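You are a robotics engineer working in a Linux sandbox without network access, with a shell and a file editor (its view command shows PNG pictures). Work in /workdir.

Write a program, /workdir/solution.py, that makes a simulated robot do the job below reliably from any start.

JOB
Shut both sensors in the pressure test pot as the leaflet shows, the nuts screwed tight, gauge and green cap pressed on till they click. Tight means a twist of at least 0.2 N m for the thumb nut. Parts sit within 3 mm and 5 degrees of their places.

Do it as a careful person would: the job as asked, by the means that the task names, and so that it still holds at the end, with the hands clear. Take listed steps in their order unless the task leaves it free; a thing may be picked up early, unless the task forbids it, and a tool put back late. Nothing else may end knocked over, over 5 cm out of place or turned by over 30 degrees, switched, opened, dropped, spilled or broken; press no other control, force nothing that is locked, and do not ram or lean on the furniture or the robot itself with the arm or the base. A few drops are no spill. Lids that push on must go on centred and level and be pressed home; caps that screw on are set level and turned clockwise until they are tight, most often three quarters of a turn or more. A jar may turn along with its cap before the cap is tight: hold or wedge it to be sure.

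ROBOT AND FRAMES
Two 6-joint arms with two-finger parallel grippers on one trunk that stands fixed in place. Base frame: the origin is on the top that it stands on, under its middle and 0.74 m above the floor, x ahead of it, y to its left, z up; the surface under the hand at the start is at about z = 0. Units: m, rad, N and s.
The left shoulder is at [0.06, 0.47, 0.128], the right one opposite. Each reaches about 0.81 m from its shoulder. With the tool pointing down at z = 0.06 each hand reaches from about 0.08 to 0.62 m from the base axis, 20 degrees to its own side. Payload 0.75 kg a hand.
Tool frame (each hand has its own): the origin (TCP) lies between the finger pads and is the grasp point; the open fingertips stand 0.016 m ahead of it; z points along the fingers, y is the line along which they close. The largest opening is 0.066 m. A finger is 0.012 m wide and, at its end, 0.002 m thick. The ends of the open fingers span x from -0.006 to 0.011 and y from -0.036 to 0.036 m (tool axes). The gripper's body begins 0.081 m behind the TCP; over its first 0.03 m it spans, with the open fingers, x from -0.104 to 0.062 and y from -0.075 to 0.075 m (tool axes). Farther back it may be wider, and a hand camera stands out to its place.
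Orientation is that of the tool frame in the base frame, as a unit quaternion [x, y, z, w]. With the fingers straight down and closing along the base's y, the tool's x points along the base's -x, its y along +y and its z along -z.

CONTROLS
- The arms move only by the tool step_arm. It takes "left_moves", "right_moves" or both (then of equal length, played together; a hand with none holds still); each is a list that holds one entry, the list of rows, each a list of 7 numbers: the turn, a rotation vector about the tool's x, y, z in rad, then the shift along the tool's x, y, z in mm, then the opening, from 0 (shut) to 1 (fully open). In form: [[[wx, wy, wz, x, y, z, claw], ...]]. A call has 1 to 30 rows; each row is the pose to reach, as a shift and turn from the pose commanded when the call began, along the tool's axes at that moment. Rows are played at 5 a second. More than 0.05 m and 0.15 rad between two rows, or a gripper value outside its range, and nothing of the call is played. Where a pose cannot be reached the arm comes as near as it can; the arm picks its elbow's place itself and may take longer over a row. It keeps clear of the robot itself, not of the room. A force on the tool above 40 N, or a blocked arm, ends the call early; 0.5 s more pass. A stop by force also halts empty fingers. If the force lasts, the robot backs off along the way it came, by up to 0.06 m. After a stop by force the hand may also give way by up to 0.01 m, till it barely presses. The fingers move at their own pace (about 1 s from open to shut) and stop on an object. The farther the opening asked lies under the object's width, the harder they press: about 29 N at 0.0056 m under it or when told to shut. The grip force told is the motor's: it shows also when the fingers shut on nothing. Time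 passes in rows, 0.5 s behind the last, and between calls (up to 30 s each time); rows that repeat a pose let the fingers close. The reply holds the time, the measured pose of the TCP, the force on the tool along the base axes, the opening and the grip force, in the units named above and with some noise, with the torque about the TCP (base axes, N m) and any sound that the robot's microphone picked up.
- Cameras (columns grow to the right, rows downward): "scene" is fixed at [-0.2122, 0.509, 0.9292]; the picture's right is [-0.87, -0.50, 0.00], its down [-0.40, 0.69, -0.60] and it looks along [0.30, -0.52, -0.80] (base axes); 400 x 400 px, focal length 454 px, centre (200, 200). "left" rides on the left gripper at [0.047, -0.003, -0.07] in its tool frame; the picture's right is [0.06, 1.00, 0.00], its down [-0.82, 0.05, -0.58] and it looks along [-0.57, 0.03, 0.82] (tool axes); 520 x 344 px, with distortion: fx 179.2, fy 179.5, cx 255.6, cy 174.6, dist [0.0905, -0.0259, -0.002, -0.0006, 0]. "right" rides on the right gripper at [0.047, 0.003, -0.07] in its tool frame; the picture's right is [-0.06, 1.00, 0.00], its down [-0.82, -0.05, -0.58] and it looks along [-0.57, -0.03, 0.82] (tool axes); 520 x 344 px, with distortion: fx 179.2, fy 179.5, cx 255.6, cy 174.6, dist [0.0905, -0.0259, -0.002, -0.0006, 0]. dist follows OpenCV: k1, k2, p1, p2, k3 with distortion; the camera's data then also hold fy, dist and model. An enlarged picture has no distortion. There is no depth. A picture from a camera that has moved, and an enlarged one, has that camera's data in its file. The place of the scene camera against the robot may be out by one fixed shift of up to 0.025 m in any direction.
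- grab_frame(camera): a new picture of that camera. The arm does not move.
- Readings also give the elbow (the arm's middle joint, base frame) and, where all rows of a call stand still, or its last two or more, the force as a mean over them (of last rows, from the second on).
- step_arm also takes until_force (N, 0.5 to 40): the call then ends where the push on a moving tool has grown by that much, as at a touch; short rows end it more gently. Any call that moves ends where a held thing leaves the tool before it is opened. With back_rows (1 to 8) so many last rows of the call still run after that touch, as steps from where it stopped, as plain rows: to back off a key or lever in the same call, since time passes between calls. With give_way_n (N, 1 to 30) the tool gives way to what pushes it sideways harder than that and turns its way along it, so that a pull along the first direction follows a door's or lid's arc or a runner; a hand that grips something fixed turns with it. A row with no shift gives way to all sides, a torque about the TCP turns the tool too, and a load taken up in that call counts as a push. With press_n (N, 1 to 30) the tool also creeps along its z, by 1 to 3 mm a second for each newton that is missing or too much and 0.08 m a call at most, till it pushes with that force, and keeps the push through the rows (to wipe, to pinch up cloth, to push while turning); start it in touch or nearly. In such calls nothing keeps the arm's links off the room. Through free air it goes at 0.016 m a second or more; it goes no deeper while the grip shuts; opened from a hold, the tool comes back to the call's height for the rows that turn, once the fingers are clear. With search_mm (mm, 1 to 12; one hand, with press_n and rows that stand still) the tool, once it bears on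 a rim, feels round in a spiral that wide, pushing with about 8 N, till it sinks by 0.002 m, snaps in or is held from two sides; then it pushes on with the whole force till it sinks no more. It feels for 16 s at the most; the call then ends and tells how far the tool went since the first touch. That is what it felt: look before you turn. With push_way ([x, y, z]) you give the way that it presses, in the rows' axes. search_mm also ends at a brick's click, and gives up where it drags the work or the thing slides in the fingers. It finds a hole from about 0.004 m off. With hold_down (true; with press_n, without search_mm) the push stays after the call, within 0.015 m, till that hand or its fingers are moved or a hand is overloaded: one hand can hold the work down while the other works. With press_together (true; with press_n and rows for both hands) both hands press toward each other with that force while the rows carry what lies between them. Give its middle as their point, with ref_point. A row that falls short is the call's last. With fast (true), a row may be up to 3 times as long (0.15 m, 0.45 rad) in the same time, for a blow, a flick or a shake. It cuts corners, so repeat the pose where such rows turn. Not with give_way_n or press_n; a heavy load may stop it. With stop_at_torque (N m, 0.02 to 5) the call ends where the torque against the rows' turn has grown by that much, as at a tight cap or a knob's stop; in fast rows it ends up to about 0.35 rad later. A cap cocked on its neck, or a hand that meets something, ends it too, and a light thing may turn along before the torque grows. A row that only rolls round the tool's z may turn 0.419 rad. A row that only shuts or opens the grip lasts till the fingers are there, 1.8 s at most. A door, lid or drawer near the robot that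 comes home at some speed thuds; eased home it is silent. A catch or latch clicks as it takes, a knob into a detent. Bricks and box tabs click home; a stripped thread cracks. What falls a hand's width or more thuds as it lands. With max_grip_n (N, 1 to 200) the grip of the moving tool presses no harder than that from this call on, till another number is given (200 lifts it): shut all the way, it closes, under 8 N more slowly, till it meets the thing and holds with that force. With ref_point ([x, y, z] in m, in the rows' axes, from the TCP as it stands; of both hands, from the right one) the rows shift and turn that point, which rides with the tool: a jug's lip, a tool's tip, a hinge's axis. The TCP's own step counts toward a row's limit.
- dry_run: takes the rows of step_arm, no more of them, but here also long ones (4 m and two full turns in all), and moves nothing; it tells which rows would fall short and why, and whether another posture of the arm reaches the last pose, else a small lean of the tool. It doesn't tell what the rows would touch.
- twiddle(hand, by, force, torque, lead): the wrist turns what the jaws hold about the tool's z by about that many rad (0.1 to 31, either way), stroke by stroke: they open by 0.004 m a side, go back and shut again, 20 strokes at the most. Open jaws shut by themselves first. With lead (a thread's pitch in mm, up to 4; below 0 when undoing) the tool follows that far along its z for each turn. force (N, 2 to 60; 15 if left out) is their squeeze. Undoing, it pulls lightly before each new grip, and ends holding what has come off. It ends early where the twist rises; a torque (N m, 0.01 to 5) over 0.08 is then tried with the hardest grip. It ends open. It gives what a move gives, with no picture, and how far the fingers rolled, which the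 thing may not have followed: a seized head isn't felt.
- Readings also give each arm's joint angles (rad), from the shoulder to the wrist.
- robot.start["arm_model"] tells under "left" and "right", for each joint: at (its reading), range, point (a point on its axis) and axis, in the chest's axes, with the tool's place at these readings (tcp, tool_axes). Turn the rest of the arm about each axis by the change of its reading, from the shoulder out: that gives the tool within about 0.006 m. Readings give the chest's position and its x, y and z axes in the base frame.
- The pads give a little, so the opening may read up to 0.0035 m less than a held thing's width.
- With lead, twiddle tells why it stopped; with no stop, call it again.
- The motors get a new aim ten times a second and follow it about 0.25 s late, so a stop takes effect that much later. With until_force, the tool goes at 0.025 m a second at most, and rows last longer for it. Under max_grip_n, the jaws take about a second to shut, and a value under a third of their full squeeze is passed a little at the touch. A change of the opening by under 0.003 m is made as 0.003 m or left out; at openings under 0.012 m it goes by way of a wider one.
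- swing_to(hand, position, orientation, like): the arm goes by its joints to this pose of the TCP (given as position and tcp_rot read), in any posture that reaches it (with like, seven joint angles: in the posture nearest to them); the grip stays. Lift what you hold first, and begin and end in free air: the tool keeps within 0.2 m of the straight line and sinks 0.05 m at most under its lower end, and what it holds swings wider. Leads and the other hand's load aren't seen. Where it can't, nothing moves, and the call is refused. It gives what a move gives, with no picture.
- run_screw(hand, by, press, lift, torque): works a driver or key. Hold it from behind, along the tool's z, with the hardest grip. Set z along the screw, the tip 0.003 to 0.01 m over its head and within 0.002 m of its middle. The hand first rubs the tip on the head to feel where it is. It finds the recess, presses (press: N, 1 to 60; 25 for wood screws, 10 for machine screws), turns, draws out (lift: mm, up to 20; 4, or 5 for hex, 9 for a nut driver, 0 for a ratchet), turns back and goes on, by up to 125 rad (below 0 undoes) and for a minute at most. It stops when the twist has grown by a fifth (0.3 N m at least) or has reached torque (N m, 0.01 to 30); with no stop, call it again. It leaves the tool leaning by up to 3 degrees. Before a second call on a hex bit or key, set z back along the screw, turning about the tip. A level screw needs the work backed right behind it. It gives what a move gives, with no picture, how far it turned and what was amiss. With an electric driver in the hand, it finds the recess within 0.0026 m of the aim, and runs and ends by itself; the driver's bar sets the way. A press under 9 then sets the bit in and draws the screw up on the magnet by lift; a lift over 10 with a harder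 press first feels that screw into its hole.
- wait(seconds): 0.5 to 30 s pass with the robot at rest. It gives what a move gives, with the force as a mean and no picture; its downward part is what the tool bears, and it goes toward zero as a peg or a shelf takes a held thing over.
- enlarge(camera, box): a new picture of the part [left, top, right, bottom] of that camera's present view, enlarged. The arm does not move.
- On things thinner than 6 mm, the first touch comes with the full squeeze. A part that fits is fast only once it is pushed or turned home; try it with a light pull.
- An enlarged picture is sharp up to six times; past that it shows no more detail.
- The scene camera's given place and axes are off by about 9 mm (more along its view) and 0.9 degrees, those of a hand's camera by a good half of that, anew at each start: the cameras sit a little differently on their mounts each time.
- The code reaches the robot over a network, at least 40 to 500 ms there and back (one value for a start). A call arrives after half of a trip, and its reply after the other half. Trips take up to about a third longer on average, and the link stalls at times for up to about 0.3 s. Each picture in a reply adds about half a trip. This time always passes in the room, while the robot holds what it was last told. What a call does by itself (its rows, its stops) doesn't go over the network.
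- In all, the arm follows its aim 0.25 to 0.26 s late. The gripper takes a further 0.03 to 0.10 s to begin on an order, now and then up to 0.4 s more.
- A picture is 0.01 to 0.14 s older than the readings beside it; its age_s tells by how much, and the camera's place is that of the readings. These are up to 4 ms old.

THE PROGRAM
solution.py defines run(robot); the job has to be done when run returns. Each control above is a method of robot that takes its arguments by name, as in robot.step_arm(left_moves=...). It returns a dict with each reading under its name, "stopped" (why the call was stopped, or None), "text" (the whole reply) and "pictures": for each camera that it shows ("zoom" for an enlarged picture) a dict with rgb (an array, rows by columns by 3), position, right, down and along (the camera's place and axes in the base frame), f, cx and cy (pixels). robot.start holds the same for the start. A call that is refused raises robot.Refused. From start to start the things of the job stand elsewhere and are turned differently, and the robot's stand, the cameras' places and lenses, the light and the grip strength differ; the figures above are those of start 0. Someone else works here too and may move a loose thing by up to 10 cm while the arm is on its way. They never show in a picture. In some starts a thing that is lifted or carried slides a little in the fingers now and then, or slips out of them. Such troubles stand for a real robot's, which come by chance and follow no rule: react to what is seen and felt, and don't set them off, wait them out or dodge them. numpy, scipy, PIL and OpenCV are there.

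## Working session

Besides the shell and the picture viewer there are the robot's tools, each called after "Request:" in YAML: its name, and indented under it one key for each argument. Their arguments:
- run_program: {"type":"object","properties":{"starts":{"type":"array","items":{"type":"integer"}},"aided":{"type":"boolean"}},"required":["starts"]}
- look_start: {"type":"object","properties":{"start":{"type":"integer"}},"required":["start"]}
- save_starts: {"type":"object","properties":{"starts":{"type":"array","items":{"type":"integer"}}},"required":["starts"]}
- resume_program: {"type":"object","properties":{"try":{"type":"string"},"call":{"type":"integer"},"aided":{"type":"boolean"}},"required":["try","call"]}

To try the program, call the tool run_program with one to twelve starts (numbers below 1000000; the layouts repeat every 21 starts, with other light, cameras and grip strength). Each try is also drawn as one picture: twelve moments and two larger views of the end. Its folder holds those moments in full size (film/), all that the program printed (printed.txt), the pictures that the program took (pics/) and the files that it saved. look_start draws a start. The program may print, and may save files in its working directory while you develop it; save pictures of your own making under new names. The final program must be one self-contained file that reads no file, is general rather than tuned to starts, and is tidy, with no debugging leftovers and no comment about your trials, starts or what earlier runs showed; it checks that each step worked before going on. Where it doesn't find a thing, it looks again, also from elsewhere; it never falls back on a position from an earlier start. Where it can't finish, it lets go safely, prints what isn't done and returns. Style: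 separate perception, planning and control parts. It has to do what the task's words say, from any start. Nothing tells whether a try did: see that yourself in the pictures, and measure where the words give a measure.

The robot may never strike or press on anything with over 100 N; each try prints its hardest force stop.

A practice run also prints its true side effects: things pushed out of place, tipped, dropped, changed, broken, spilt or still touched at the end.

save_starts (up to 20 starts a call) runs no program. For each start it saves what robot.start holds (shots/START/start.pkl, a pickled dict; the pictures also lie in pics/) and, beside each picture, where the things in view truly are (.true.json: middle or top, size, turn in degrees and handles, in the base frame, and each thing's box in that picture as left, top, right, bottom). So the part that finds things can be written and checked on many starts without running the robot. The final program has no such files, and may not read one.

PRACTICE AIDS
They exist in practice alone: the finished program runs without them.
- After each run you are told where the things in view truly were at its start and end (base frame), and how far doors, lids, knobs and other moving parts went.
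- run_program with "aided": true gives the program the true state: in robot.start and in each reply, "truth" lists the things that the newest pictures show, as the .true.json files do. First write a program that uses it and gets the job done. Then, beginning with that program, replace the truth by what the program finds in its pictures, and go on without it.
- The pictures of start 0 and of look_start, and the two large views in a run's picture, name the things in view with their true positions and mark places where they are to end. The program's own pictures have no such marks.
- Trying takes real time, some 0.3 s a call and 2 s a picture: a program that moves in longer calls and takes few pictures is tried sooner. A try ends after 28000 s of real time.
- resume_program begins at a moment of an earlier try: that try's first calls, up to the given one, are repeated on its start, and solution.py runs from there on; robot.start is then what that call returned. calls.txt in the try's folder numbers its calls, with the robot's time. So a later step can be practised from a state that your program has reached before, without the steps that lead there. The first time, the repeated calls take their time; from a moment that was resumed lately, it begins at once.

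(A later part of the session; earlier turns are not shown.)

```bash
cd /workdir; sed -n 260,520p src/g_job.py
```

```text
        arm.go(arm.joints_for(shift(z=30) @ place @ inverse(belief.mean[name]), afresh=True))
        if not self.holds(arm, name):
            raise Trouble('the %s is not in the hand' % name)
        T = place @ inverse(belief.mean[name])
        arm.glide(shift(z=12) @ T, 5.0)
        arm.settle(shift(z=5) @ T, 2.0)
        arm.glide(T, 2.0, free=False)
        self.release(arm, name, place, None)
        self.eyes.look(arm.hand, name)

    def is_seated(self, name):
        if name not in self.belief.parts or self.belief.parents[name] != 'base':
            return False
        offset, tilt = self.offset(name), tilt_of(self.belief.between('base', name))
        tilt_allowed = 3.0 if name in ('lower seal', 'barrel', 'lid') else 4.5 if name != 'cap' else 8.0
        return length(offset[:2]) < 2.5 and offset[2] < SEATS[name].rest + 2.5 and tilt < tilt_allowed * DEG

    def is_lodged(self, name):
        """Whether a seal sits askew on its seat."""
        return ('seal' in name and name in self.belief.parts and self.belief.parents[name] == 'base'
                and not self.is_seated(name) and length(self.offset(name)[:2]) < 4.5 and self.offset(name)[2] < 10.5)

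    def tamp(self, name):
        """Presses a lodged seal down with the shut fingertips."""
        belief, seat = self.belief, SEATS[name]
        plan = plan_tamping(belief, name)
        if plan is None:
            raise Trouble('no hand can press the %s down' % name)
        arm, spot = self.arms[plan[0]], plan[1]
        self.make_way(arm.hand, [belief.where('base') @ shift(z=height) @ spot for height in (0, seat.rise)])
        arm.go(arm.joints_for(belief.where('base') @ shift(z=seat.rise) @ spot, afresh=True))
        arm.set_opening(0.0, max_grip_n=15)
        self.sees('base', first=arm.hand)
        arm.glide(belief.where('base') @ shift(z=28) @ spot, 7.0)
        self.sees('base', first=arm.hand)
        arm.settle(belief.where('base') @ shift(z=20) @ spot, 0.8)
        arm.glide(belief.where('base') @ spot, 2.5, free=False)
        arm.push(belief.where('base') @ spot, 6, FINGERTIP)
        arm.relax()
        arm.glide(shift(z=40) @ arm.tool, free=False)
        belief.put(name, seat.place, spread(2, 1.5), 'base')
        if not self.sees(name, 'base', first=arm.hand):
            raise Trouble('the %s is not seen in its place' % name)

    def hook_on(self, arm, name, place):
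        """A finger does not fit between ring and boss, so the far side is hooked on and the near side let fall."""
        drop, grasp = SEATS[name].drop, inverse(self.belief.mean[name])
        near = unit(apply(place @ grasp, FINGERTIP) * (1, 1, 0))
        hooked = place @ SEATS[name].tipping(grasp)
        arm.settle(self.aim(name, hooked, 23), 1.0)
        self.inspect(arm, name)
        arm.settle(self.aim(name, hooked, 21), 0.8)
        arm.glide(self.aim(name, hooked, drop + 3), 3.0, free=False)
        arm.glide(self.aim(name, pose(0.8 * near) @ hooked, drop), 2.0, free=False)

    def insert(self, arm, name, place):
        """Pecks in a widening spiral until the part goes past the rim of its seat, then lowers it without force."""
        seat, bias = SEATS[name], np.zeros(3)
        depth, levels = min(seat.rim - seat.drop, 3.5), [seat.rim]
        for peck in range(24):
            reach = 0.4 * np.sqrt(max(0, peck - 3))
            aside = reach * compass(2.4 * peck)
            sought = pose(aside) @ place @ turn(z=reach / 150 * np.sin(1.7 * peck))
            if peck % 2 == 0:
                if peck:
                    arm.glide(shift(z=6) @ arm.tool, free=False)
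                self.inspect(arm, name)
                arm.settle(self.aim(name, sought, seat.rim + 3), 1.0)
            arm.approach(self.aim(name, pose(bias) @ sought, seat.rim + 0.5), 4.0, free=False)
            offset = self.offset(name)
            if offset[2] < max(seat.rim, np.median(levels)) - 0.55 * depth or length(offset[:2]) < seat.centred:
                break
            levels.append(offset[2])
            bias -= 0.3 * (offset - aside) * (1, 1, 0)
        else:
            raise Trouble('the %s does not go in' % name)
        if self.offset(name)[2] > seat.drop + 1:
            arm.glide(self.aim(name, sought, seat.drop - 0.5), 3.0, free=False)
        self.inspect(arm, name)
        if self.offset(name)[2] > seat.drop + 2.5:
            raise Trouble('the %s is not down' % name)

    def press_home(self, arm, name, place):
        """Presses harder and harder, easing off in between, until the part clicks."""
        arm.heard = ''
        for force in (8, 13, 17, 20, 8, 22, 8, 24):
            clicked = 'snap' in arm.heard or 'click' in arm.heard
            arm.push(self.aim(name, place, max(0.0, self.offset(name)[2] - 2)), 12 if clicked else force,
                     self.belief.mean[name][:3, 3])
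            if clicked:
                break
        arm.relax()
        if 'snap' not in arm.heard and 'click' not in arm.heard:
            raise Trouble('the %s did not click' % name)

    def release(self, arm, name, place, parent='base'):
        arm.set_opening(HANDLING[kind_of(name)].loose)
        self.belief.put(name, place, spread(2, 1.5) if parent else spread((0.2, 0.2, 3), (3, 3, 0.4)), parent)
        arm.glide(shift(z=HANDLING[kind_of(name)].headroom - 15) @ arm.tool, free=False)

    # ---- screwing the nuts down

    def gap_under(self, name):
        return self.belief.between('lid', name)[2, 3] - LID_TOP

    def on_nut(self, hand, name, roll=None):
        """The tool's pose upright on the nut, with the wrist at this roll."""
        belief = self.belief
        T = pose(belief.where(name)[:3, 3], belief.where('base')[:3, :3]) @ shift(z=4.5 + FINGERTIP[2]) @ DOWN
        if roll is None:
            return T
        q = belief.joints_for(hand, T)
        if q is None:
            raise Trouble('the %s hand cannot reach the %s' % (hand, name))
        return belief.tool_at(hand, belief.chains[hand].rolled(q, roll))

    def take_station(self, name):
        """Brings the hand that can turn the nut farthest in one stroke over it. Gives its arm and that span."""
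        belief = self.belief
        options = []
        for hand in HANDS:
            room = Room(belief, hand, ignore=(name, other_than(hand)))
            low, high, strain = room.sweep(self.on_nut(hand, name), self.NUT_OPENING, 35)
            if high - low > 0.8 and strain < np.inf:
                options.append((high - low - strain - length(belief.between(name, hand)[:2, 3]) / 250, hand, low, high))
        if not options:
            raise Trouble('no hand can turn the %s' % name)
        _, hand, low, high = max(options)
        arm = self.arms[hand]
        self.make_way(hand, [self.on_nut(hand, name, roll) for roll in np.linspace(low, high, 8)])
        arm.go(arm.joints_for(shift(z=35) @ self.on_nut(hand, name, low), afresh=True))
        arm.set_opening(self.NUT_OPENING)
        if not self.sees(name, 'base', first=hand):
            raise Trouble('the %s is not on its rod' % name)
        arm.glide(shift(z=8) @ self.on_nut(hand, name, low))
        return arm, low, high

    def stroke(self, arm, name, low, angle, pace, **limits):
        """Winds the wrist back, grips the nut and turns it clockwise. Tells whether the twist stopped that."""
        belief = self.belief
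        if arm.wound > low + 0.05:
            arm.roll(low - arm.wound)
        arm.settle(self.on_nut(arm.hand, name, low), 1.2)
        arm.opening = 0.0
        arm.roll(angle, pace, **limits)
        stop, turned, width = arm.stop, arm.wound - low, arm.width
        arm.set_opening(self.NUT_OPENING)
        if not 19 < width < 27:
            raise Trouble('the fingers missed the %s' % name)
        belief.mean[name] = shift(z=-min(turned / (2 * np.pi), max(0.0, self.gap_under(name)))) @ belief.mean[name]
        belief.loosen(name, spread(0.2, (0.1, 0.1, 0.2)))
        belief.loosen('base', spread((0, 0, 1), (1, 1, 0)))
        if 'base' not in self.eyes.look(other_than(arm.hand), 'base', name):
            self.eyes.look(arm.hand, 'base', name)
        return 'torque' in stop or 'twist' in stop

    def run_down(self, name):
        """Stops short of the lid: one nut that bears on it alone would lever it up."""
        arm, low, high = self.take_station(name)
        for _ in range(int(50 / (high - low))):
            if self.gap_under(name) < 1.2:
                return arm.glide(shift(z=35) @ arm.tool, free=False)
            angle = min(high - low, 2 * np.pi * (self.gap_under(name) - 0.8))
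            self.stroke(arm, name, low, angle, 0.41, stop_at_torque=0.15, max_grip_n=12)
        raise Trouble('the %s does not run down' % name)

    def tighten(self, name):
        arm, low, high = self.take_station(name)
        angle = min(high - low, 2.7)
        for _ in range(int(20 / angle)):
            stalled = self.stroke(arm, name, low, angle, 0.15, stop_at_torque=self.TWIST, max_grip_n=200)
            if stalled and self.gap_under(name) < 1.0:
                return arm.glide(shift(z=35) @ arm.tool, free=False)
        raise Trouble('the %s does not get tight' % name)

    # ---- when something has gone wrong

    def back_off(self, arm, name=None):
        """Lifts a hand straight out of the work; a part that it no longer holds is forgotten."""
        belief = self.belief
        arm.relax()
        for held in belief.carried_by(arm.hand):
            if not self.holds(arm, held):
                belief.attach(held, None)
        if not belief.carried_by(arm.hand) and arm.opening < 1:
            arm.set_opening(HANDLING[kind_of(name)].loose if name else OPEN)
        for _ in range(8):
            if Room(belief, arm.hand).gaps(arm.joints, arm.width).min() > 10 and belief.where(arm.hand)[2, 3] > 60:
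                break
            arm.glide(pose(25 * way_back(arm.chain, arm.tool)) @ arm.tool, free=False)

    def recover(self, name):
        """Gets the hands clear and finds out where the pot and the part are now."""
        belief = self.belief
        for arm in self.arms.values():
            self.back_off(arm, name)
        if name == 'base' or 'base' in self.eyes.denied:
            self.find_pot()
        if name == 'base' or name in belief.parts and belief.parents[name] in HANDS:
            return
        if name not in belief.parts or belief.parents[name] != 'base' or not self.beholds(name):
            belief.parts.pop(name, None)
            self.search([name], belief.where(name)[:2, 3])

    def beholds(self, name):
        """Whether a part of the pot is seen, from where the hands are or from elsewhere."""
        if self.sees(name, 'base'):
            return True
        for hand, elevation in itertools.product(HANDS, (70, 40)):
            if not self.belief.carried_by(hand) and self.visit(
                    hand, self.belief.where(name)[:3, 3], (240, 290, 340), (elevation, elevation + 10)):
                if name in self.eyes.look(hand, name, 'base'):
                    return True
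        return False

    def find_pot(self):
        """Seeks the pot anew if it is not where it was; what is in it goes along."""
        belief = self.belief
        if self.beholds('base'):
            return
        T = belief.where('base')
        contents = {name: belief.parts.pop(name) for name in belief.carried_by('base')}
        del belief.parts['base']
        try:
            self.search(['base'], T[:2, 3])
        finally:
            belief.parts.update(contents)
            if 'base' not in belief.parts:
                belief.put('base', T, spread((0.2, 0.2, 5), (8, 8, 0.4)))

    def retire(self):
        """Sets down what a hand still holds, and takes the hands away."""
        belief = self.belief
        for hand, arm in self.arms.items():
            try:
                self.back_off(arm)
                for name in belief.carried_by(hand):
                    self.set_aside(arm, name)
                arm.go(self.homes[hand])
            except Exception as trouble:
                print('Trouble:', trouble)


def run(robot):
    job = Job(robot)
    try:
        job.do()
    except Exception as trouble:
        print('Giving up:', trouble)
    job.retire()
    print('Not done: ' + ', '.join(step[0] for step in job.steps) if job.steps else 'The pot is shut.')
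```

```bash
cd /workdir; cat runs/049_start53/log.txt | cut -c1-260 | head -90; ls runs/049_start53; cat calls.py; cat dev_tail.py | head -170
```

```text
[6|7s]   stock left 
[6|7s]   votes {'base': 1, 'upper seal': 1, 'lower seal': 1, 'cradle': 1, 'barrel': 1}
[8|14s]   stock left !gauge:64/0.22/0
[8|14s]   votes {'base': 2, 'upper seal': 2, 'lower seal': 2, 'cradle': 2, 'barrel': 2}
[10|21s]   stock left 
[10|21s]   votes {'base': 3, 'upper seal': 3, 'lower seal': 3, 'cradle': 3, 'barrel': 3}
[12|26s]   stock left !gauge:64/0.17/1
[12|26s]   votes {'base': 4, 'upper seal': 4, 'lower seal': 3, 'cradle': 3, 'barrel': 3}
[14|31s]   stock right !upper seal:59/0.00/0 !barrel:23/0.04/4 !gauge:62/0.29/0
[14|31s]   votes {'base': 5, 'upper seal': 4, 'lower seal': 3, 'cradle': 3, 'barrel': 3, 'nut 1': 1, 'nut 2': 1, 'nut 3': 1, 'cap': 1}
[16|37s]   stock right !base:210/0.12/6 !upper seal:59/0.00/0 !lower seal:53/0.06/4 !cradle:79/0.19/1 !barrel:25/0.16/4 !lid:86/0.21/1 !sensor 1:42/0.17/7
[16|37s]   votes {'base': 5, 'upper seal': 4, 'lower seal': 3, 'cradle': 3, 'barrel': 3, 'nut 1': 1, 'nut 2': 1, 'nut 3': 1, 'cap': 1, 'gauge': 1}
[18|46s]   stock right !base:80/0.11/5
[18|46s]   votes {'base': 4, 'upper seal': 4, 'lower seal': 3, 'cradle': 3, 'barrel': 3, 'nut 1': 2, 'nut 2': 1, 'nut 3': 1, 'cap': 1, 'gauge': 1}
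[20|51s]   stock right !base:287/0.08/1 !upper seal:65/0.12/2 !gauge:50/0.26/1
[20|51s]   votes {'base': 3, 'upper seal': 4, 'lower seal': 3, 'cradle': 3, 'barrel': 3, 'nut 1': 2, 'nut 2': 1, 'nut 3': 1, 'cap': 1}
[21|51s]   stock scene !nut 1:41/0.00/0 !nut 2:42/0.00/0 !cap:31/0.00/0
[21|51s]   votes {'base': 4, 'upper seal': 5, 'lower seal': 4, 'cradle': 3, 'barrel': 4, 'nut 1': 2, 'nut 2': 1, 'nut 3': 2, 'cap': 1}
[23|56s]   stock right !base:261/0.11/1 !upper seal:66/0.03/1 !lower seal:40/0.20/1 !cradle:37/0.19/1 !nut 1:30/0.00/0 !gauge:59/0.25/1
[23|56s]   votes {'base': 3, 'upper seal': 5, 'lower seal': 4, 'cradle': 3, 'barrel': 4, 'nut 1': 1, 'nut 2': 1, 'nut 3': 3, 'cap': 1}
[25|60s]   stock right !base:233/0.12/6 !upper seal:65/0.08/4 !lower seal:64/0.19/5 !nut 3:29/0.07/0 !gauge:39/0.15/1
[25|60s]   votes {'base': 2, 'upper seal': 5, 'lower seal': 4, 'cradle': 3, 'barrel': 4, 'nut 1': 1, 'nut 2': 1, 'nut 3': 2, 'cap': 1}
[27|66s]   stock right !base:209/0.10/1 !upper seal:43/0.00/0
[27|66s]   votes {'base': 1, 'upper seal': 5, 'lower seal': 4, 'cradle': 3, 'barrel': 4, 'nut 1': 1, 'nut 2': 2, 'nut 3': 2, 'cap': 1, 'gauge': 1, 'holder': 1, 'sensor 1': 1, 'sensor 2': 1}
[29|73s]   stock right !base:222/0.04/1 !upper seal:37/0.00/0 !lower seal:31/0.26/0 !nut 2:37/0.00/0 !nut 3:20/0.00/0
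[29|73s]   votes {'upper seal': 5, 'lower seal': 4, 'cradle': 3, 'barrel': 4, 'nut 1': 1, 'nut 2': 1, 'nut 3': 1, 'cap': 1, 'gauge': 1, 'holder': 1, 'sensor 1': 1, 'sensor 2': 1}
[32|84s]   stock right !sensor 2:25/0.20/0 !lid:88/0.25/1
[32|84s]   votes {'upper seal': 5, 'lower seal': 4, 'cradle': 3, 'barrel': 4, 'nut 1': 1, 'nut 2': 1, 'nut 3': 2, 'cap': 1, 'holder': 1, 'sensor 1': 1}
[34|88s]   stock left !nut 1:46/0.00/0 !nut 2:50/0.00/0 !gauge:35/0.14/0 !sensor 2:24/0.29/0
[34|88s]   votes {'upper seal': 6, 'lower seal': 5, 'cradle': 3, 'barrel': 4, 'nut 1': 1, 'nut 2': 1, 'nut 3': 3, 'cap': 1, 'holder': 1, 'sensor 1': 2}
[36|94s]   stock right !upper seal:58/0.00/0 !lower seal:49/0.10/1 !sensor 1:39/0.23/5 !nut 3:29/0.14/1 !lid:79/0.16/0 !sensor 2:31/0.13/0
[36|94s]   votes {'upper seal': 6, 'lower seal': 5, 'cradle': 3, 'barrel': 4, 'nut 1': 1, 'nut 2': 1, 'nut 3': 2, 'cap': 1, 'holder': 1, 'sensor 1': 1}
[38|100s]   stock right !upper seal:66/0.02/0 !lower seal:48/0.27/2 !cradle:69/0.23/7 !sensor 1:34/0.21/1 !nut 3:37/0.11/1 !sensor 2:34/0.21/1
[38|100s]   votes {'upper seal': 6, 'lower seal': 5, 'cradle': 3, 'barrel': 4, 'nut 1': 1, 'nut 2': 1, 'nut 3': 1, 'cap': 1, 'gauge': 1, 'holder': 1}
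[41|111s]   stock right !lower seal:32/0.12/10
[41|111s]   votes {'upper seal': 6, 'lower seal': 5, 'cradle': 3, 'barrel': 4, 'nut 1': 1, 'nut 2': 1, 'nut 3': 1, 'cap': 1, 'gauge': 1, 'holder': 1, 'sensor 1': 1, 'sensor 2': 1}
[42|118s] STOPPED stopped in row 22 (right hand): the arm was blocked (hand on the robot's body); the commanded pose is now the 
[44|120s] Giving up: Trouble('the right arm was stopped on its way')
[44|120s] Traceback (most recent call last):
  File "solution.py", line 2377, in full
    try: job.do()
         ~~~~~~^^
  File "solution.py", line 1747, in do
    self.survey()
    ~~~~~~~~~~~^^
  File "solution.py", line 2260, in <lambda>
    setattr(cls,name,lambda self,*a,**k: fn(orig,self,*a,**k))
                                         ~~^^^^^^^^^^^^^^^^^^
  File "solution.py", line 2344, in _
    orig(self); report(self)
    ~~~~^^^^^^
  File "solution.py", line 1790, in survey
    self.search(STOCK)
    ~~~~~~~~~~~^^^^^^^
  File "solution.py", line 1806, in search
    if self.visit(hand, (*spot, 0), (270, 310, 360), (85, 75, 62), turns=turns):
       ~~~~~~~~~~^^^^^^^^^^^^^^^^^^^^^^^^^^^^^^^^^^^^^^^^^^^^^^^^^^^^^^^^^^^^^^
  File "solution.py", line 1768, in visit
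    self.arms[hand].go(q)
    ~~~~~~~~~~~~~~~~~~^^^
  File "solution.py", line 1658, in go
    self.travel(Room(self.belief, self.hand, ignore).route(goal, self.width))
    ~~~~~~~~~~~^^^^^^^^^^^^^^^^^^^^^^^^^^^^^^^^^^^^^^^^^^^^^^^^^^^^^^^^^^^^^^
  File "solution.py", line 1655, in travel
    raise Trouble('the %s arm was stopped on its way' % self.hand)
<run_path>.Trouble: the right arm was stopped on its way

[48|135s] Not done: 22 steps from make room round the base
[48|135s] errors upper seal [ 0. -3. -0.] lower seal [-1. -4. -0.] cradle [-1. -3.  0.] barrel [-1. -3.  1.] nut 3 [ 2. -6.  0.] leaflet [ 42. -19.   0.] holder [37. 56.  3.] nut 2 [24. 69. -0.] nut 1 [-43. -23.  -0.] gauge [-6. 38. -3.] sensor 1 [ 4. 24. -2.]
[48|135s]    left [-1.41 -0.24 -0.25  3.73  0.81  2.61 -0.    0.16 -0.01 -0.01 -0.58 -0.  ] cam [-0.2   0.46 -0.43 -1.79  1.04  8.62] fr [ 2.28 -2.18 -5.35  0.29  3.32 -0.51] [1.13 1.05 0.9  0.95 1.18 1.13]
[48|135s]    right [-12.19  -2.09  -3.44   6.73  -4.96  -0.41   0.    -0.02  -0.33  -0.1   -0.42   0.  ] cam [-0.03  0.04  0.05  1.33  5.7   3.4 ] fr [-3.41 -0.12  0.59  0.95 -1.1  -4.33] [1.02 0.99 0.91 0.79 0.64 1.16]
calls.txt
film
film.png
fit_006.jpg
fit_008.jpg
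fit_010.jpg
fit_012.jpg
fit_014.jpg
fit_016.jpg
fit_018.jpg
fit_020.jpg
fit_021.jpg
fit_023.jpg
fit_025.jpg
fit_027.jpg
fit_029.jpg
fit_032.jpg
fit_034.jpg
fit_036.jpg
fit_038.jpg
fit_041.jpg
log.pkl
log.txt
pics
printed.txt
solution.py
import pickle,sys,numpy as np
np.set_printoptions(precision=3,suppress=True,linewidth=200)
run,hand,a,b=sys.argv[1],sys.argv[2],int(sys.argv[3]),int(sys.argv[4])
L=pickle.load(open('runs/%s/log.pkl'%run,'rb'))
for n,k,kw,r in L:
    if a<=n<=b:
        o={x:y for x,y in kw.items() if 'moves' not in x}
        mv=[x for x in kw if 'moves' in x]
        if hand+'_position' in r:
            print(n,k,mv and (mv[0],len(kw[mv[0]][0])),o,'p',np.round(np.array(r[hand+'_position'])*1e3,1),'q',np.array(r[hand+'_joint angles'])[[0,1,3,4,5,6]],'F',r[hand+'_contact_force'],'T',r[hand+'_ft_torque'],'w',r[hand+'_gripper_width'],(r.get('stopped') or '')[:60])
            if len(sys.argv)>5 and mv: print(np.array(kw[mv[0]][0])); print(r['text'][:int(sys.argv[5])])
        else: print(n,k,o)

# ---------------------------------------------------------------- dev reporting
ROBOT=None; LOG=None; _print=print
def say(*a):
    _print('[%d|%.0fs]'%(ROBOT.n,ROBOT.t),*a,file=LOG,flush=True)
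def print(*a):
    say(*a); _print('[%d]'%ROBOT.n,*a)
def truth_for(B,name):
    c=[t for t in ROBOT.last if TN.get(t['name'])==kind_of(name)]
    if not c: return {}
    mid=apply(B.where(name),SHAPES[kind_of(name)].middle)
    t=min(c,key=lambda t:length(np.array(t['centre'])*1000-mid))
    return {k:v for k,v in t.items() if k in('centre','tilt','yaw','foot_top_z')}
FITS=[]
@patch(Eyes,'good')
def _(orig,self,fit):
    ok=orig(self,fit); FITS.append((fit,ok)); return ok
def show_fits(tag,names):
    last={f.name:(f,ok) for f,ok in FITS}
    say(tag,' '.join('%s%s:%d/%.2f/%.0f'%('' if ok else '!',n,f.count,f.share,f.surprise) for n,(f,ok) in last.items() if n in names or (f.count>=20 and not ok and f.share<0.3)))
    if FITS:
        im=np.clip(FITS[0][0].view.colour,0,255).astype(np.uint8)
        for n,(f,ok) in last.items():
            if hasattr(f,'outline'):
                for p,a in zip(f.outline.pixels,f.agreeing): cv2.circle(im,tuple(np.round(p*16).astype(int)),14,((0,255,0) if ok else (255,255,0)) if a else (255,0,255),-1,cv2.LINE_AA,4)
        cv2.imwrite('fit_%03d.jpg'%ROBOT.n,im[...,::-1])
@patch(Eyes,'look')
def _(orig,self,camera,*names):
    FITS.clear(); seen=orig(self,camera,*names); show_fits('  look '+camera,names); return seen
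@patch(Finder,'take_stock')
def _(orig,self,view,*a):
    FITS.clear(); orig(self,view,*a); show_fits('  stock '+view.camera,()); say('  votes',{n:v for n,v in self.votes.items() if n in self.belief.parts})
@patch(Arm,'settle')
def _(orig,self,T,within,*a,**k):
    n=ROBOT.n; r=orig(self,T,within,*a,**k); o,an=self.miss(T)
    if not r: say('  settle',within,r,'tries',ROBOT.n-n,o,'%.2f deg'%(an/DEG))
    return r
@patch(Arm,'approach')
def _(orig,self,T,beyond=0.0,free=True,way=UP):
    r=orig(self,T,beyond,free,way)
    if beyond:
        for n in self.belief.carried_by(self.hand): say('  peck',n,JOB.offset(n),'F',self.reply[self.hand+'_contact_force'])
    return r
@patch(Arm,'push')
def _(orig,self,T,force,point):
    r=orig(self,T,force,point); o,an=self.miss(T)
    say('  push',force,[JOB.offset(n) for n in self.belief.carried_by(self.hand)],'miss',o,'%.2f deg'%(an/DEG),'F',self.reply[self.hand+'_contact_force'],self.heard); return r
@patch(Job,'pick')
def _(orig,self,name,plan,seat):
    hand,grasp,place=plan; T=self.belief.where(name)@grasp
    say('pick',name,hand,'at',T[:3,3],'lean %.0f'%((np.pi-tilt_of(T))/DEG),'to',place[:3,3])
    arm=orig(self,name,plan,seat)
    say('held: width %.1f'%arm.width,'vs plan',step_of(grasp@self.belief.mean[name])*DM); return arm
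@patch(Job,'tamp')
def _(orig,self,name):
    print('tamp',name,self.offset(name),'%.1f'%(tilt_of(self.belief.between('base',name))/DEG)); orig(self,name); say('tamped',self.offset(name))
@patch(Job,'inspect')
def _(orig,self,arm,name):
    B=self.belief; before=B.between('base',name)
    try: orig(self,arm,name)
    finally: say('inspect',name,self.offset(name),'tilt %.2f'%(tilt_of(B.between('base',name))/DEG),'change',step_of(inverse(before)@B.between('base',name))*DM)
@patch(Job,'release')
def _(orig,self,arm,name,*a):
    say('release',name,name!='base' and self.offset(name),'F',arm.reply[arm.hand+'_contact_force']); return orig(self,arm,name,*a)
@patch(Job,'stroke')
def _(orig,self,arm,name,low,angle,*a,**k):
    k0=len(ROBOT.log); B=self.belief; b0=B.where('base')
    try: return orig(self,arm,name,low,angle,*a,**k)
    finally:
        rs=[r for n,kind,kw,r in ROBOT.log[k0:] if 'stop_at_torque' in kw]
        if rs: r=rs[-1]; say('stroke',name,arm.hand,'low %.1f by %.2f turned %.2f'%(low,angle,arm.chain.handed*r[arm.hand+'_joint angles'][6]-low),'w %.1f'%(r[arm.hand+'_gripper_width']*1e3),'Tz',r[arm.hand+'_ft_torque'][2],'stop' if r['stopped'] else '','gap %.2f'%self.gap_under(name),'pot',(step_of(inverse(b0)@B.where('base'))*DM)[2:5],'lid tilt %.1f'%(tilt_of(B.between('base','lid'))/DEG))
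@patch(Job,'attempt')
def _(orig,self,step,name):
    B=self.belief; checkpoint(self,'%02d'%len(self.steps)); say('=====',self.steps[0][0])
    try: orig(self,step,name)
    finally:
        finish(self,False)
        if name=='base': say('DONE? base',B.where(name)[:3,3],truth_for(B,name))
        elif name in B.parts: say('DONE?',name,self.offset(name),'tilt %.1f'%(tilt_of(B.between('base',name))/DEG),'yaw %.1f'%(bearing(B.between('base',name)[:3,0])/DEG),'truth',truth_for(B,name))
@patch(Job,'survey')
def _(orig,self):
    if self.finder is None:
        orig(self); report(self)
def report(job):
    B=job.belief; out=[]
    for n in B.parts:
        c=[truth_pose(t) for t in ROBOT.truth[::-1] if TN.get(t['name'])==kind_of(n)]
        if c: out.append('%s %s'%(n,np.round((B.where(n)-min(c,key=lambda T:length(T[:3,3]-B.where(n)[:3,3])))[:3,3],0)))
    say('errors',' '.join(out))
    for h in HANDS: say('  ',h,B.mean[h+' joints']/DEG,'cam',step_of(inverse(B.mounts[h])@B.mean[h+' camera'])*DM,'fr',job.arms[h].friction.state.T[0]*1e3,job.arms[h].friction.state.T[1])
def checkpoint(job,tag):
    B=job.belief
    st=dict(n=ROBOT.n,belief={k:v for k,v in B.__dict__.items() if k not in('chains','parts','cache','clutter')},clutter=[T for T,_ in B.clutter],parts=list(B.parts),start={k:v for k,v in FIRST.items()},
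            arms={h:dict(command=a.command,opening=a.opening,fs=a.friction.state,fc=a.friction.cov) for h,a in job.arms.items()},
            extra={k:v for k,v in job.__dict__.items() if k not in('belief','eyes','arms','robot','finder','steps')},left=len(job.steps),votes=job.finder.votes)
    pickle.dump(st,open('cp_%s.pkl'%tag.replace(' ','_'),'wb')); say('CHECKPOINT',tag)
def begin(robot,resume=None):
    global ROBOT,FIRST,LOG,JOB
    LOG=open('log.txt','w'); ROBOT=Logged(robot); FIRST=robot.start
    if not resume:
        JOB=Job(ROBOT); return JOB
    st=pickle.load(open(resume,'rb')); FIRST=ROBOT.start=st['start']; ROBOT.n=st['n']
    JOB=job=Job(ROBOT); B=job.belief; B.__dict__.update(st['belief']); B.parts={n:SHAPES[kind_of(n)] for n in st['parts']}; job.__dict__.update(st['extra']); B.clutter=[(T,SEAL_REST) for T in st.get('clutter',[])]
    job.finder=Finder(B,job.eyes); job.finder.votes=st.get('votes') or {n:3 for n in B.parts}; job.steps=job.steps[-st.get('left',0):]
    for h,a in job.arms.items():
        d=st['arms'][h]; a.command,a.opening,a.friction.state,a.friction.cov=d['command'],d['opening'],d['fs'],d['fc']
    return job
@patch(Job,'recover')
def _(orig,self,name):
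    say('recover',name,'believed',self.belief.where(name)[:3,3],self.belief.parents[name],'truth',[(t['centre'],t['tilt']) for t in ROBOT.last if TN.get(t['name'])==kind_of(name)]); orig(self,name)
def finish(job,rep=True):
    if rep: report(job)
    pickle.dump(ROBOT.log,open('log.pkl','wb'))
def full(job):
    try:
        try: job.do()
        except Exception as t: print('Giving up:',repr(t)); say(traceback.format_exc())
        job.retire()
        print('Not done: %d steps from %s'%(len(job.steps),job.steps[0][0]) if job.steps else 'The pot is shut.')
    except Exception: print(traceback.format_exc()[-400:]); say(traceback.format_exc())
    finish(job)
```

```bash
cd /workdir; cat m.sh; cat rp.py; ./m.sh 049_start53 2 12 14 16 20
```

```text
#!/bin/bash
# m.sh run cols n1 n2 ... : montage of fit pictures (f) or raw (prefix r)
python3 - "$@" <<'PY'
import sys,cv2,glob,numpy as np
sys.path.insert(0,'/workdir')
if any(a[0]=='r' for a in sys.argv[3:]):
    from lab import replay
    R={n:r.get('file') for n,k,kw,r in replay(sys.argv[1])}
run=glob.glob('/workdir/runs/%s*'%sys.argv[1])[0]; cols=int(sys.argv[2]); ims=[]
for a in sys.argv[3:]:
    f=R[int(a[1:])] if a[0]=='r' else '%s/fit_%03d.jpg'%(run,int(a))
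    im=cv2.imread(f); im=np.zeros((347,520,3),np.uint8) if im is None else im; im=cv2.resize(im,(520,347)) if im.shape[:2]!=(347,520) else im
    im=(255*(im/255.)**0.75).astype(np.uint8); cv2.putText(im,a,(3,14),0,0.5,(0,255,255),1); ims.append(im)
while len(ims)%cols: ims.append(ims[0]*0)
cv2.imwrite('/workdir/v/a.png',np.vstack([np.hstack(ims[i:i+cols]) for i in range(0,len(ims),cols)]))
PY
# offline replay of a run's replies through the current code: rp.py RUN [last call]
import sys,os,pickle,glob,subprocess,cv2
run=sys.argv[1]; last=int(sys.argv[2]) if len(sys.argv)>2 else 10**9
os.chdir('/workdir'); from lab import replay,picture
L=replay(run); d=sorted(glob.glob('/workdir/runs/%s*'%run))[0]
src=open(d+'/solution.py').read() if os.environ.get('OLD') else ''.join(open(f).read() for f in sorted(glob.glob('src/*.py'))+['dev_head.py','dev_tail.py'])
import types; M=types.ModuleType('<run_path>'); sys.modules['<run_path>']=M; exec(compile(src,'solution.py','exec'),M.__dict__)
st=pickle.load(open(sorted(glob.glob(d+'/cp_*.pkl'))[-1],'rb'))
class End(BaseException): pass
class Fake:
    class Refused(Exception): pass
    start=st['start']; i=0
    def __getattr__(s,k):
        def call(**kw):
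            if s.i>=min(len(L),last) or L[s.i][1]!=k: raise End('diverged at %d: %s'%(s.i+1,k))
            r=dict(L[s.i][3]); s.i+=1
            if k=='enlarge': r['pictures']={'zoom':picture(r)}
            return r
        return call
RP='/workdir/runs/rp'+os.environ.get('RP',''); os.makedirs(RP,exist_ok=True); os.chdir(RP)
if len(sys.argv)>3: exec(open('/workdir/'+sys.argv[3]).read(),M.__dict__)
job=M.begin(Fake())
try: job.do()
except End as e: print(e)
M.report(job)
```

View /workdir/v/a.png

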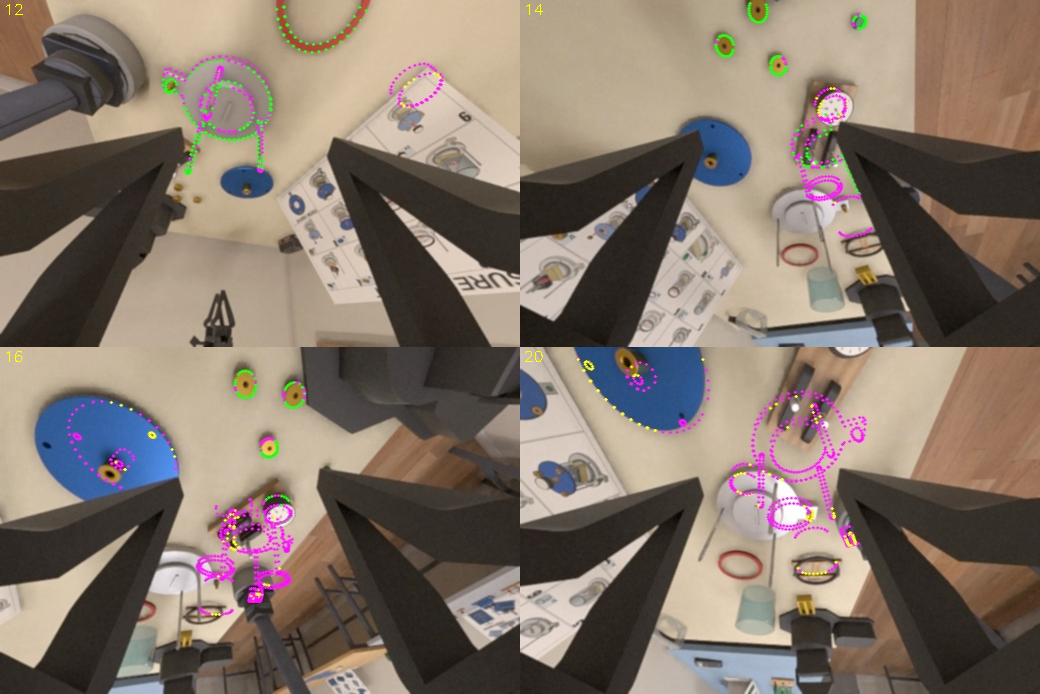

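```bash
cd /workdir; grep -v '\]   look\|stock\|CHECKP\|errors\|\]    left\|\]    right\|stroke' runs/049_start39/log.txt | cut -c1-240 | grep -n -A60 'put on nut 1' | head -90; ls runs/049_start39 | tail -50 | tr '\n' ' '
```

```text
79:[275|495s] ===== put on nut 1
80-[275|495s] pick nut 1 left at [ 93.43 339.43  15.62] lean 30 to [ 77.07   6.7  121.47]
81-[280|510s] Trouble: the nut 1 is not where it was
82-[280|510s] recover nut 1 believed [ 90.77 349.37  -0.25] None truth [([0.035, 0.39, 0.008], 0), ([0.01, 0.339, 0.008], 0)]
83-[285|517s]   votes {'lid': 6, 'nut 1': 1, 'nut 2': 5, 'cap': 7, 'base': 8, 'gauge': 7, 'nut 3': 6, 'holder': 1, 'sensor 1': 7, 'sensor 2': 8, 'upper seal': 4, 'lower seal': 5, 'cradle': 4, 'barrel': 3}
84-[287|522s]   votes {'lid': 6, 'nut 1': 2, 'nut 2': 6, 'cap': 8, 'base': 9, 'gauge': 7, 'nut 3': 7, 'holder': 1, 'sensor 1': 7, 'sensor 2': 8, 'upper seal': 4, 'lower seal': 6, 'cradle': 4, 'barrel': 3}
85-[287|522s] Trouble: no hand can bring the nut 1 to its place
86-[287|522s] recover nut 1 believed [ 31.61 390.67   0.08] None truth [([0.163, 0.225, 0.008], 0), ([0.035, 0.39, 0.008], 0), ([0.01, 0.339, 0.008], 0)]
87-[291|557s]   votes {'lid': 6, 'nut 1': 1, 'nut 2': 7, 'cap': 9, 'base': 9, 'gauge': 8, 'nut 3': 7, 'holder': 1, 'sensor 1': 7, 'sensor 2': 8, 'upper seal': 4, 'lower seal': 6, 'cradle': 4, 'barrel': 3}
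88-[293|561s]   votes {'lid': 6, 'nut 1': 2, 'nut 2': 8, 'cap': 10, 'base': 10, 'gauge': 8, 'nut 3': 8, 'holder': 1, 'sensor 1': 7, 'sensor 2': 8, 'upper seal': 4, 'lower seal': 7, 'cradle': 4, 'barrel': 3}
89-[293|561s] Trouble: no hand can bring the nut 1 to its place
90-[293|561s] recover nut 1 believed [ 31.68 390.21  -0.03] None truth [([0.163, 0.225, 0.008], 0), ([0.035, 0.39, 0.008], 0), ([0.01, 0.339, 0.008], 0)]
91-[297|597s]   votes {'lid': 6, 'nut 2': 9, 'cap': 11, 'base': 10, 'gauge': 9, 'nut 3': 8, 'holder': 1, 'sensor 1': 7, 'sensor 2': 8, 'upper seal': 4, 'lower seal': 7, 'cradle': 4, 'barrel': 3}
92-[299|604s]   votes {'lid': 6, 'nut 2': 9, 'cap': 11, 'base': 10, 'gauge': 9, 'nut 3': 9, 'holder': 1, 'sensor 1': 7, 'sensor 2': 8, 'upper seal': 4, 'lower seal': 7, 'cradle': 4, 'barrel': 3}
93-[301|611s]   votes {'lid': 6, 'nut 2': 10, 'cap': 12, 'base': 11, 'gauge': 9, 'nut 3': 10, 'holder': 1, 'sensor 1': 7, 'sensor 2': 8, 'upper seal': 4, 'lower seal': 7, 'cradle': 4, 'barrel': 3}
94-[304|619s]   votes {'lid': 6, 'nut 2': 10, 'cap': 13, 'base': 12, 'gauge': 10, 'nut 3': 11, 'holder': 1, 'sensor 1': 7, 'sensor 2': 8, 'upper seal': 4, 'lower seal': 7, 'cradle': 4, 'barrel': 4}
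95-[306|626s]   votes {'lid': 6, 'nut 2': 11, 'cap': 14, 'base': 13, 'gauge': 11, 'nut 3': 11, 'holder': 1, 'sensor 1': 7, 'sensor 2': 8, 'upper seal': 4, 'lower seal': 7, 'cradle': 4, 'barrel': 4}
96-[308|631s]   votes {'lid': 7, 'nut 2': 11, 'cap': 15, 'base': 14, 'gauge': 12, 'nut 3': 12, 'holder': 1, 'sensor 1': 7, 'sensor 2': 8, 'upper seal': 4, 'lower seal': 7, 'cradle': 4, 'barrel': 5}
97-[310|636s]   votes {'lid': 7, 'nut 2': 11, 'cap': 16, 'base': 15, 'gauge': 13, 'nut 3': 12, 'holder': 1, 'sensor 1': 7, 'sensor 2': 8, 'upper seal': 4, 'lower seal': 7, 'cradle': 4, 'barrel': 5}
98-[312|642s]   votes {'lid': 8, 'nut 2': 11, 'cap': 16, 'base': 16, 'gauge': 13, 'nut 3': 13, 'holder': 1, 'sensor 1': 7, 'sensor 2': 8, 'upper seal': 4, 'lower seal': 7, 'cradle': 4, 'barrel': 5}
99-[315|650s]   votes {'lid': 8, 'nut 2': 11, 'cap': 17, 'base': 17, 'gauge': 14, 'nut 3': 14, 'holder': 1, 'sensor 1': 7, 'sensor 2': 8, 'upper seal': 4, 'lower seal': 7, 'cradle': 4, 'barrel': 5}
100-[317|655s]   votes {'lid': 9, 'nut 2': 11, 'cap': 17, 'base': 18, 'gauge': 15, 'nut 3': 14, 'holder': 1, 'sensor 1': 7, 'sensor 2': 8, 'upper seal': 4, 'lower seal': 7, 'cradle': 4, 'barrel': 6}
101-[319|659s]   votes {'lid': 10, 'nut 2': 11, 'cap': 18, 'base': 19, 'gauge': 16, 'nut 3': 15, 'holder': 1, 'sensor 1': 7, 'sensor 2': 8, 'upper seal': 4, 'lower seal': 8, 'cradle': 4, 'barrel': 6}
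102-[321|663s]   votes {'lid': 11, 'nut 2': 11, 'cap': 18, 'base': 19, 'gauge': 16, 'nut 3': 15, 'holder': 1, 'sensor 1': 7, 'sensor 2': 8, 'upper seal': 4, 'lower seal': 8, 'cradle': 4, 'barrel': 6}
103-[323|668s]   votes {'lid': 11, 'nut 2': 11, 'cap': 18, 'base': 20, 'gauge': 16, 'nut 3': 15, 'holder': 1, 'sensor 1': 7, 'sensor 2': 8, 'upper seal': 4, 'lower seal': 9, 'cradle': 4, 'barrel': 6}
104-[325|673s]   votes {'lid': 12, 'nut 2': 11, 'cap': 18, 'base': 21, 'gauge': 16, 'nut 3': 15, 'holder': 1, 'sensor 1': 7, 'sensor 2': 8, 'upper seal': 4, 'lower seal': 9, 'cradle': 4, 'barrel': 6}
105-[328|683s]   votes {'lid': 12, 'nut 2': 11, 'cap': 18, 'base': 21, 'gauge': 16, 'nut 3': 15, 'holder': 1, 'sensor 1': 7, 'sensor 2': 8, 'upper seal': 4, 'lower seal': 9, 'cradle': 4, 'barrel': 6}
106-[331|694s]   votes {'lid': 12, 'nut 2': 11, 'cap': 18, 'base': 21, 'gauge': 16, 'nut 3': 15, 'holder': 1, 'sensor 1': 7, 'sensor 2': 8, 'upper seal': 4, 'lower seal': 9, 'cradle': 4, 'barrel': 6}
107-[333|700s]   votes {'lid': 12, 'nut 2': 11, 'cap': 18, 'base': 22, 'gauge': 16, 'nut 3': 15, 'holder': 1, 'sensor 1': 7, 'sensor 2': 8, 'upper seal': 4, 'lower seal': 10, 'cradle': 4, 'barrel': 6}
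108-[335|706s]   votes {'lid': 12, 'nut 2': 11, 'cap': 18, 'base': 22, 'gauge': 16, 'nut 3': 15, 'holder': 1, 'sensor 1': 7, 'sensor 2': 8, 'upper seal': 4, 'lower seal': 10, 'cradle': 4, 'barrel': 6}
109-[335|706s] Trouble: the nut 1 is not to be found
110-[335|706s] recover nut 1 believed [ 31.46 390.15  -0.03] None truth [([0.035, 0.39, 0.008], 0), ([0.01, 0.339, 0.008], 0)]
111-[340|716s]   votes {'lid': 12, 'nut 1': 1, 'nut 2': 12, 'cap': 19, 'base': 22, 'gauge': 17, 'nut 3': 15, 'holder': 1, 'sensor 1': 7, 'sensor 2': 8, 'upper seal': 4, 'lower seal': 10, 'cradle': 4, 'barrel': 6}
112-[342|720s]   votes {'lid': 12, 'nut 1': 2, 'nut 2': 13, 'cap': 20, 'base': 23, 'gauge': 17, 'nut 3': 16, 'holder': 1, 'sensor 1': 7, 'sensor 2': 8, 'upper seal': 4, 'lower seal': 11, 'cradle': 4, 'barrel': 6}
113-[342|720s] Trouble: no hand can bring the nut 1 to its place
114-[342|720s] DONE? nut 1 [ 384.86   36.84 -120.5 ] tilt 0.2 yaw -91.2 truth {'centre': [0.035, 0.39, 0.008], 'yaw': 107.0, 'tilt': 0, 'foot_top_z': [0.0, 0.015]}
115-[342|720s] Giving up: Trouble('all tries with the nut 1 have failed')
116-[342|720s] Traceback (most recent call last):
117-  File "solution.py", line 2377, in full
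118-    try: job.do()
119-         ~~~~~~^^
120-  File "solution.py", line 1749, in do
121-    self.attempt(*self.steps[0][1:])
122-    ~~~~~~~~~~~~^^^^^^^^^^^^^^^^^^^^
123-  File "solution.py", line 2260, in <lambda>
124-    setattr(cls,name,lambda self,*a,**k: fn(orig,self,*a,**k))
125-                                         ~~^^^^^^^^^^^^^^^^^^
126-  File "solution.py", line 2336, in _
127-    try: orig(self,step,name)
128-         ~~~~^^^^^^^^^^^^^^^^
129-  File "solution.py", line 1760, in attempt
130-    raise Trouble('all tries with the %s have failed' % name)
131-<run_path>.Trouble: all tries with the nut 1 have failed
132-
133:[346|760s] Not done: 14 steps from put on nut 1
fit_216.jpg fit_220.jpg fit_221.jpg fit_225.jpg fit_226.jpg fit_235.jpg fit_236.jpg fit_239.jpg fit_240.jpg fit_246.jpg fit_249.jpg fit_258.jpg fit_260.jpg fit_261.jpg fit_264.jpg fit_265.jpg fit_270.jpg fit_271.jpg fit_274.jpg fit_275.jpg fit_280.jpg fit_285.jpg fit_287.jpg fit_291.jpg fit_293.jpg fit_297.jpg fit_299.jpg fit_301.jpg fit_304.jpg fit_306.jpg fit_308.jpg fit_310.jpg fit_312.jpg fit_315.jpg fit_317.jpg fit_319.jpg fit_321.jpg fit_323.jpg fit_325.jpg fit_328.jpg fit_331.jpg fit_333.jpg fit_335.jpg fit_340.jpg fit_342.jpg log.pkl log.txt pics printed.txt solution.py 
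```

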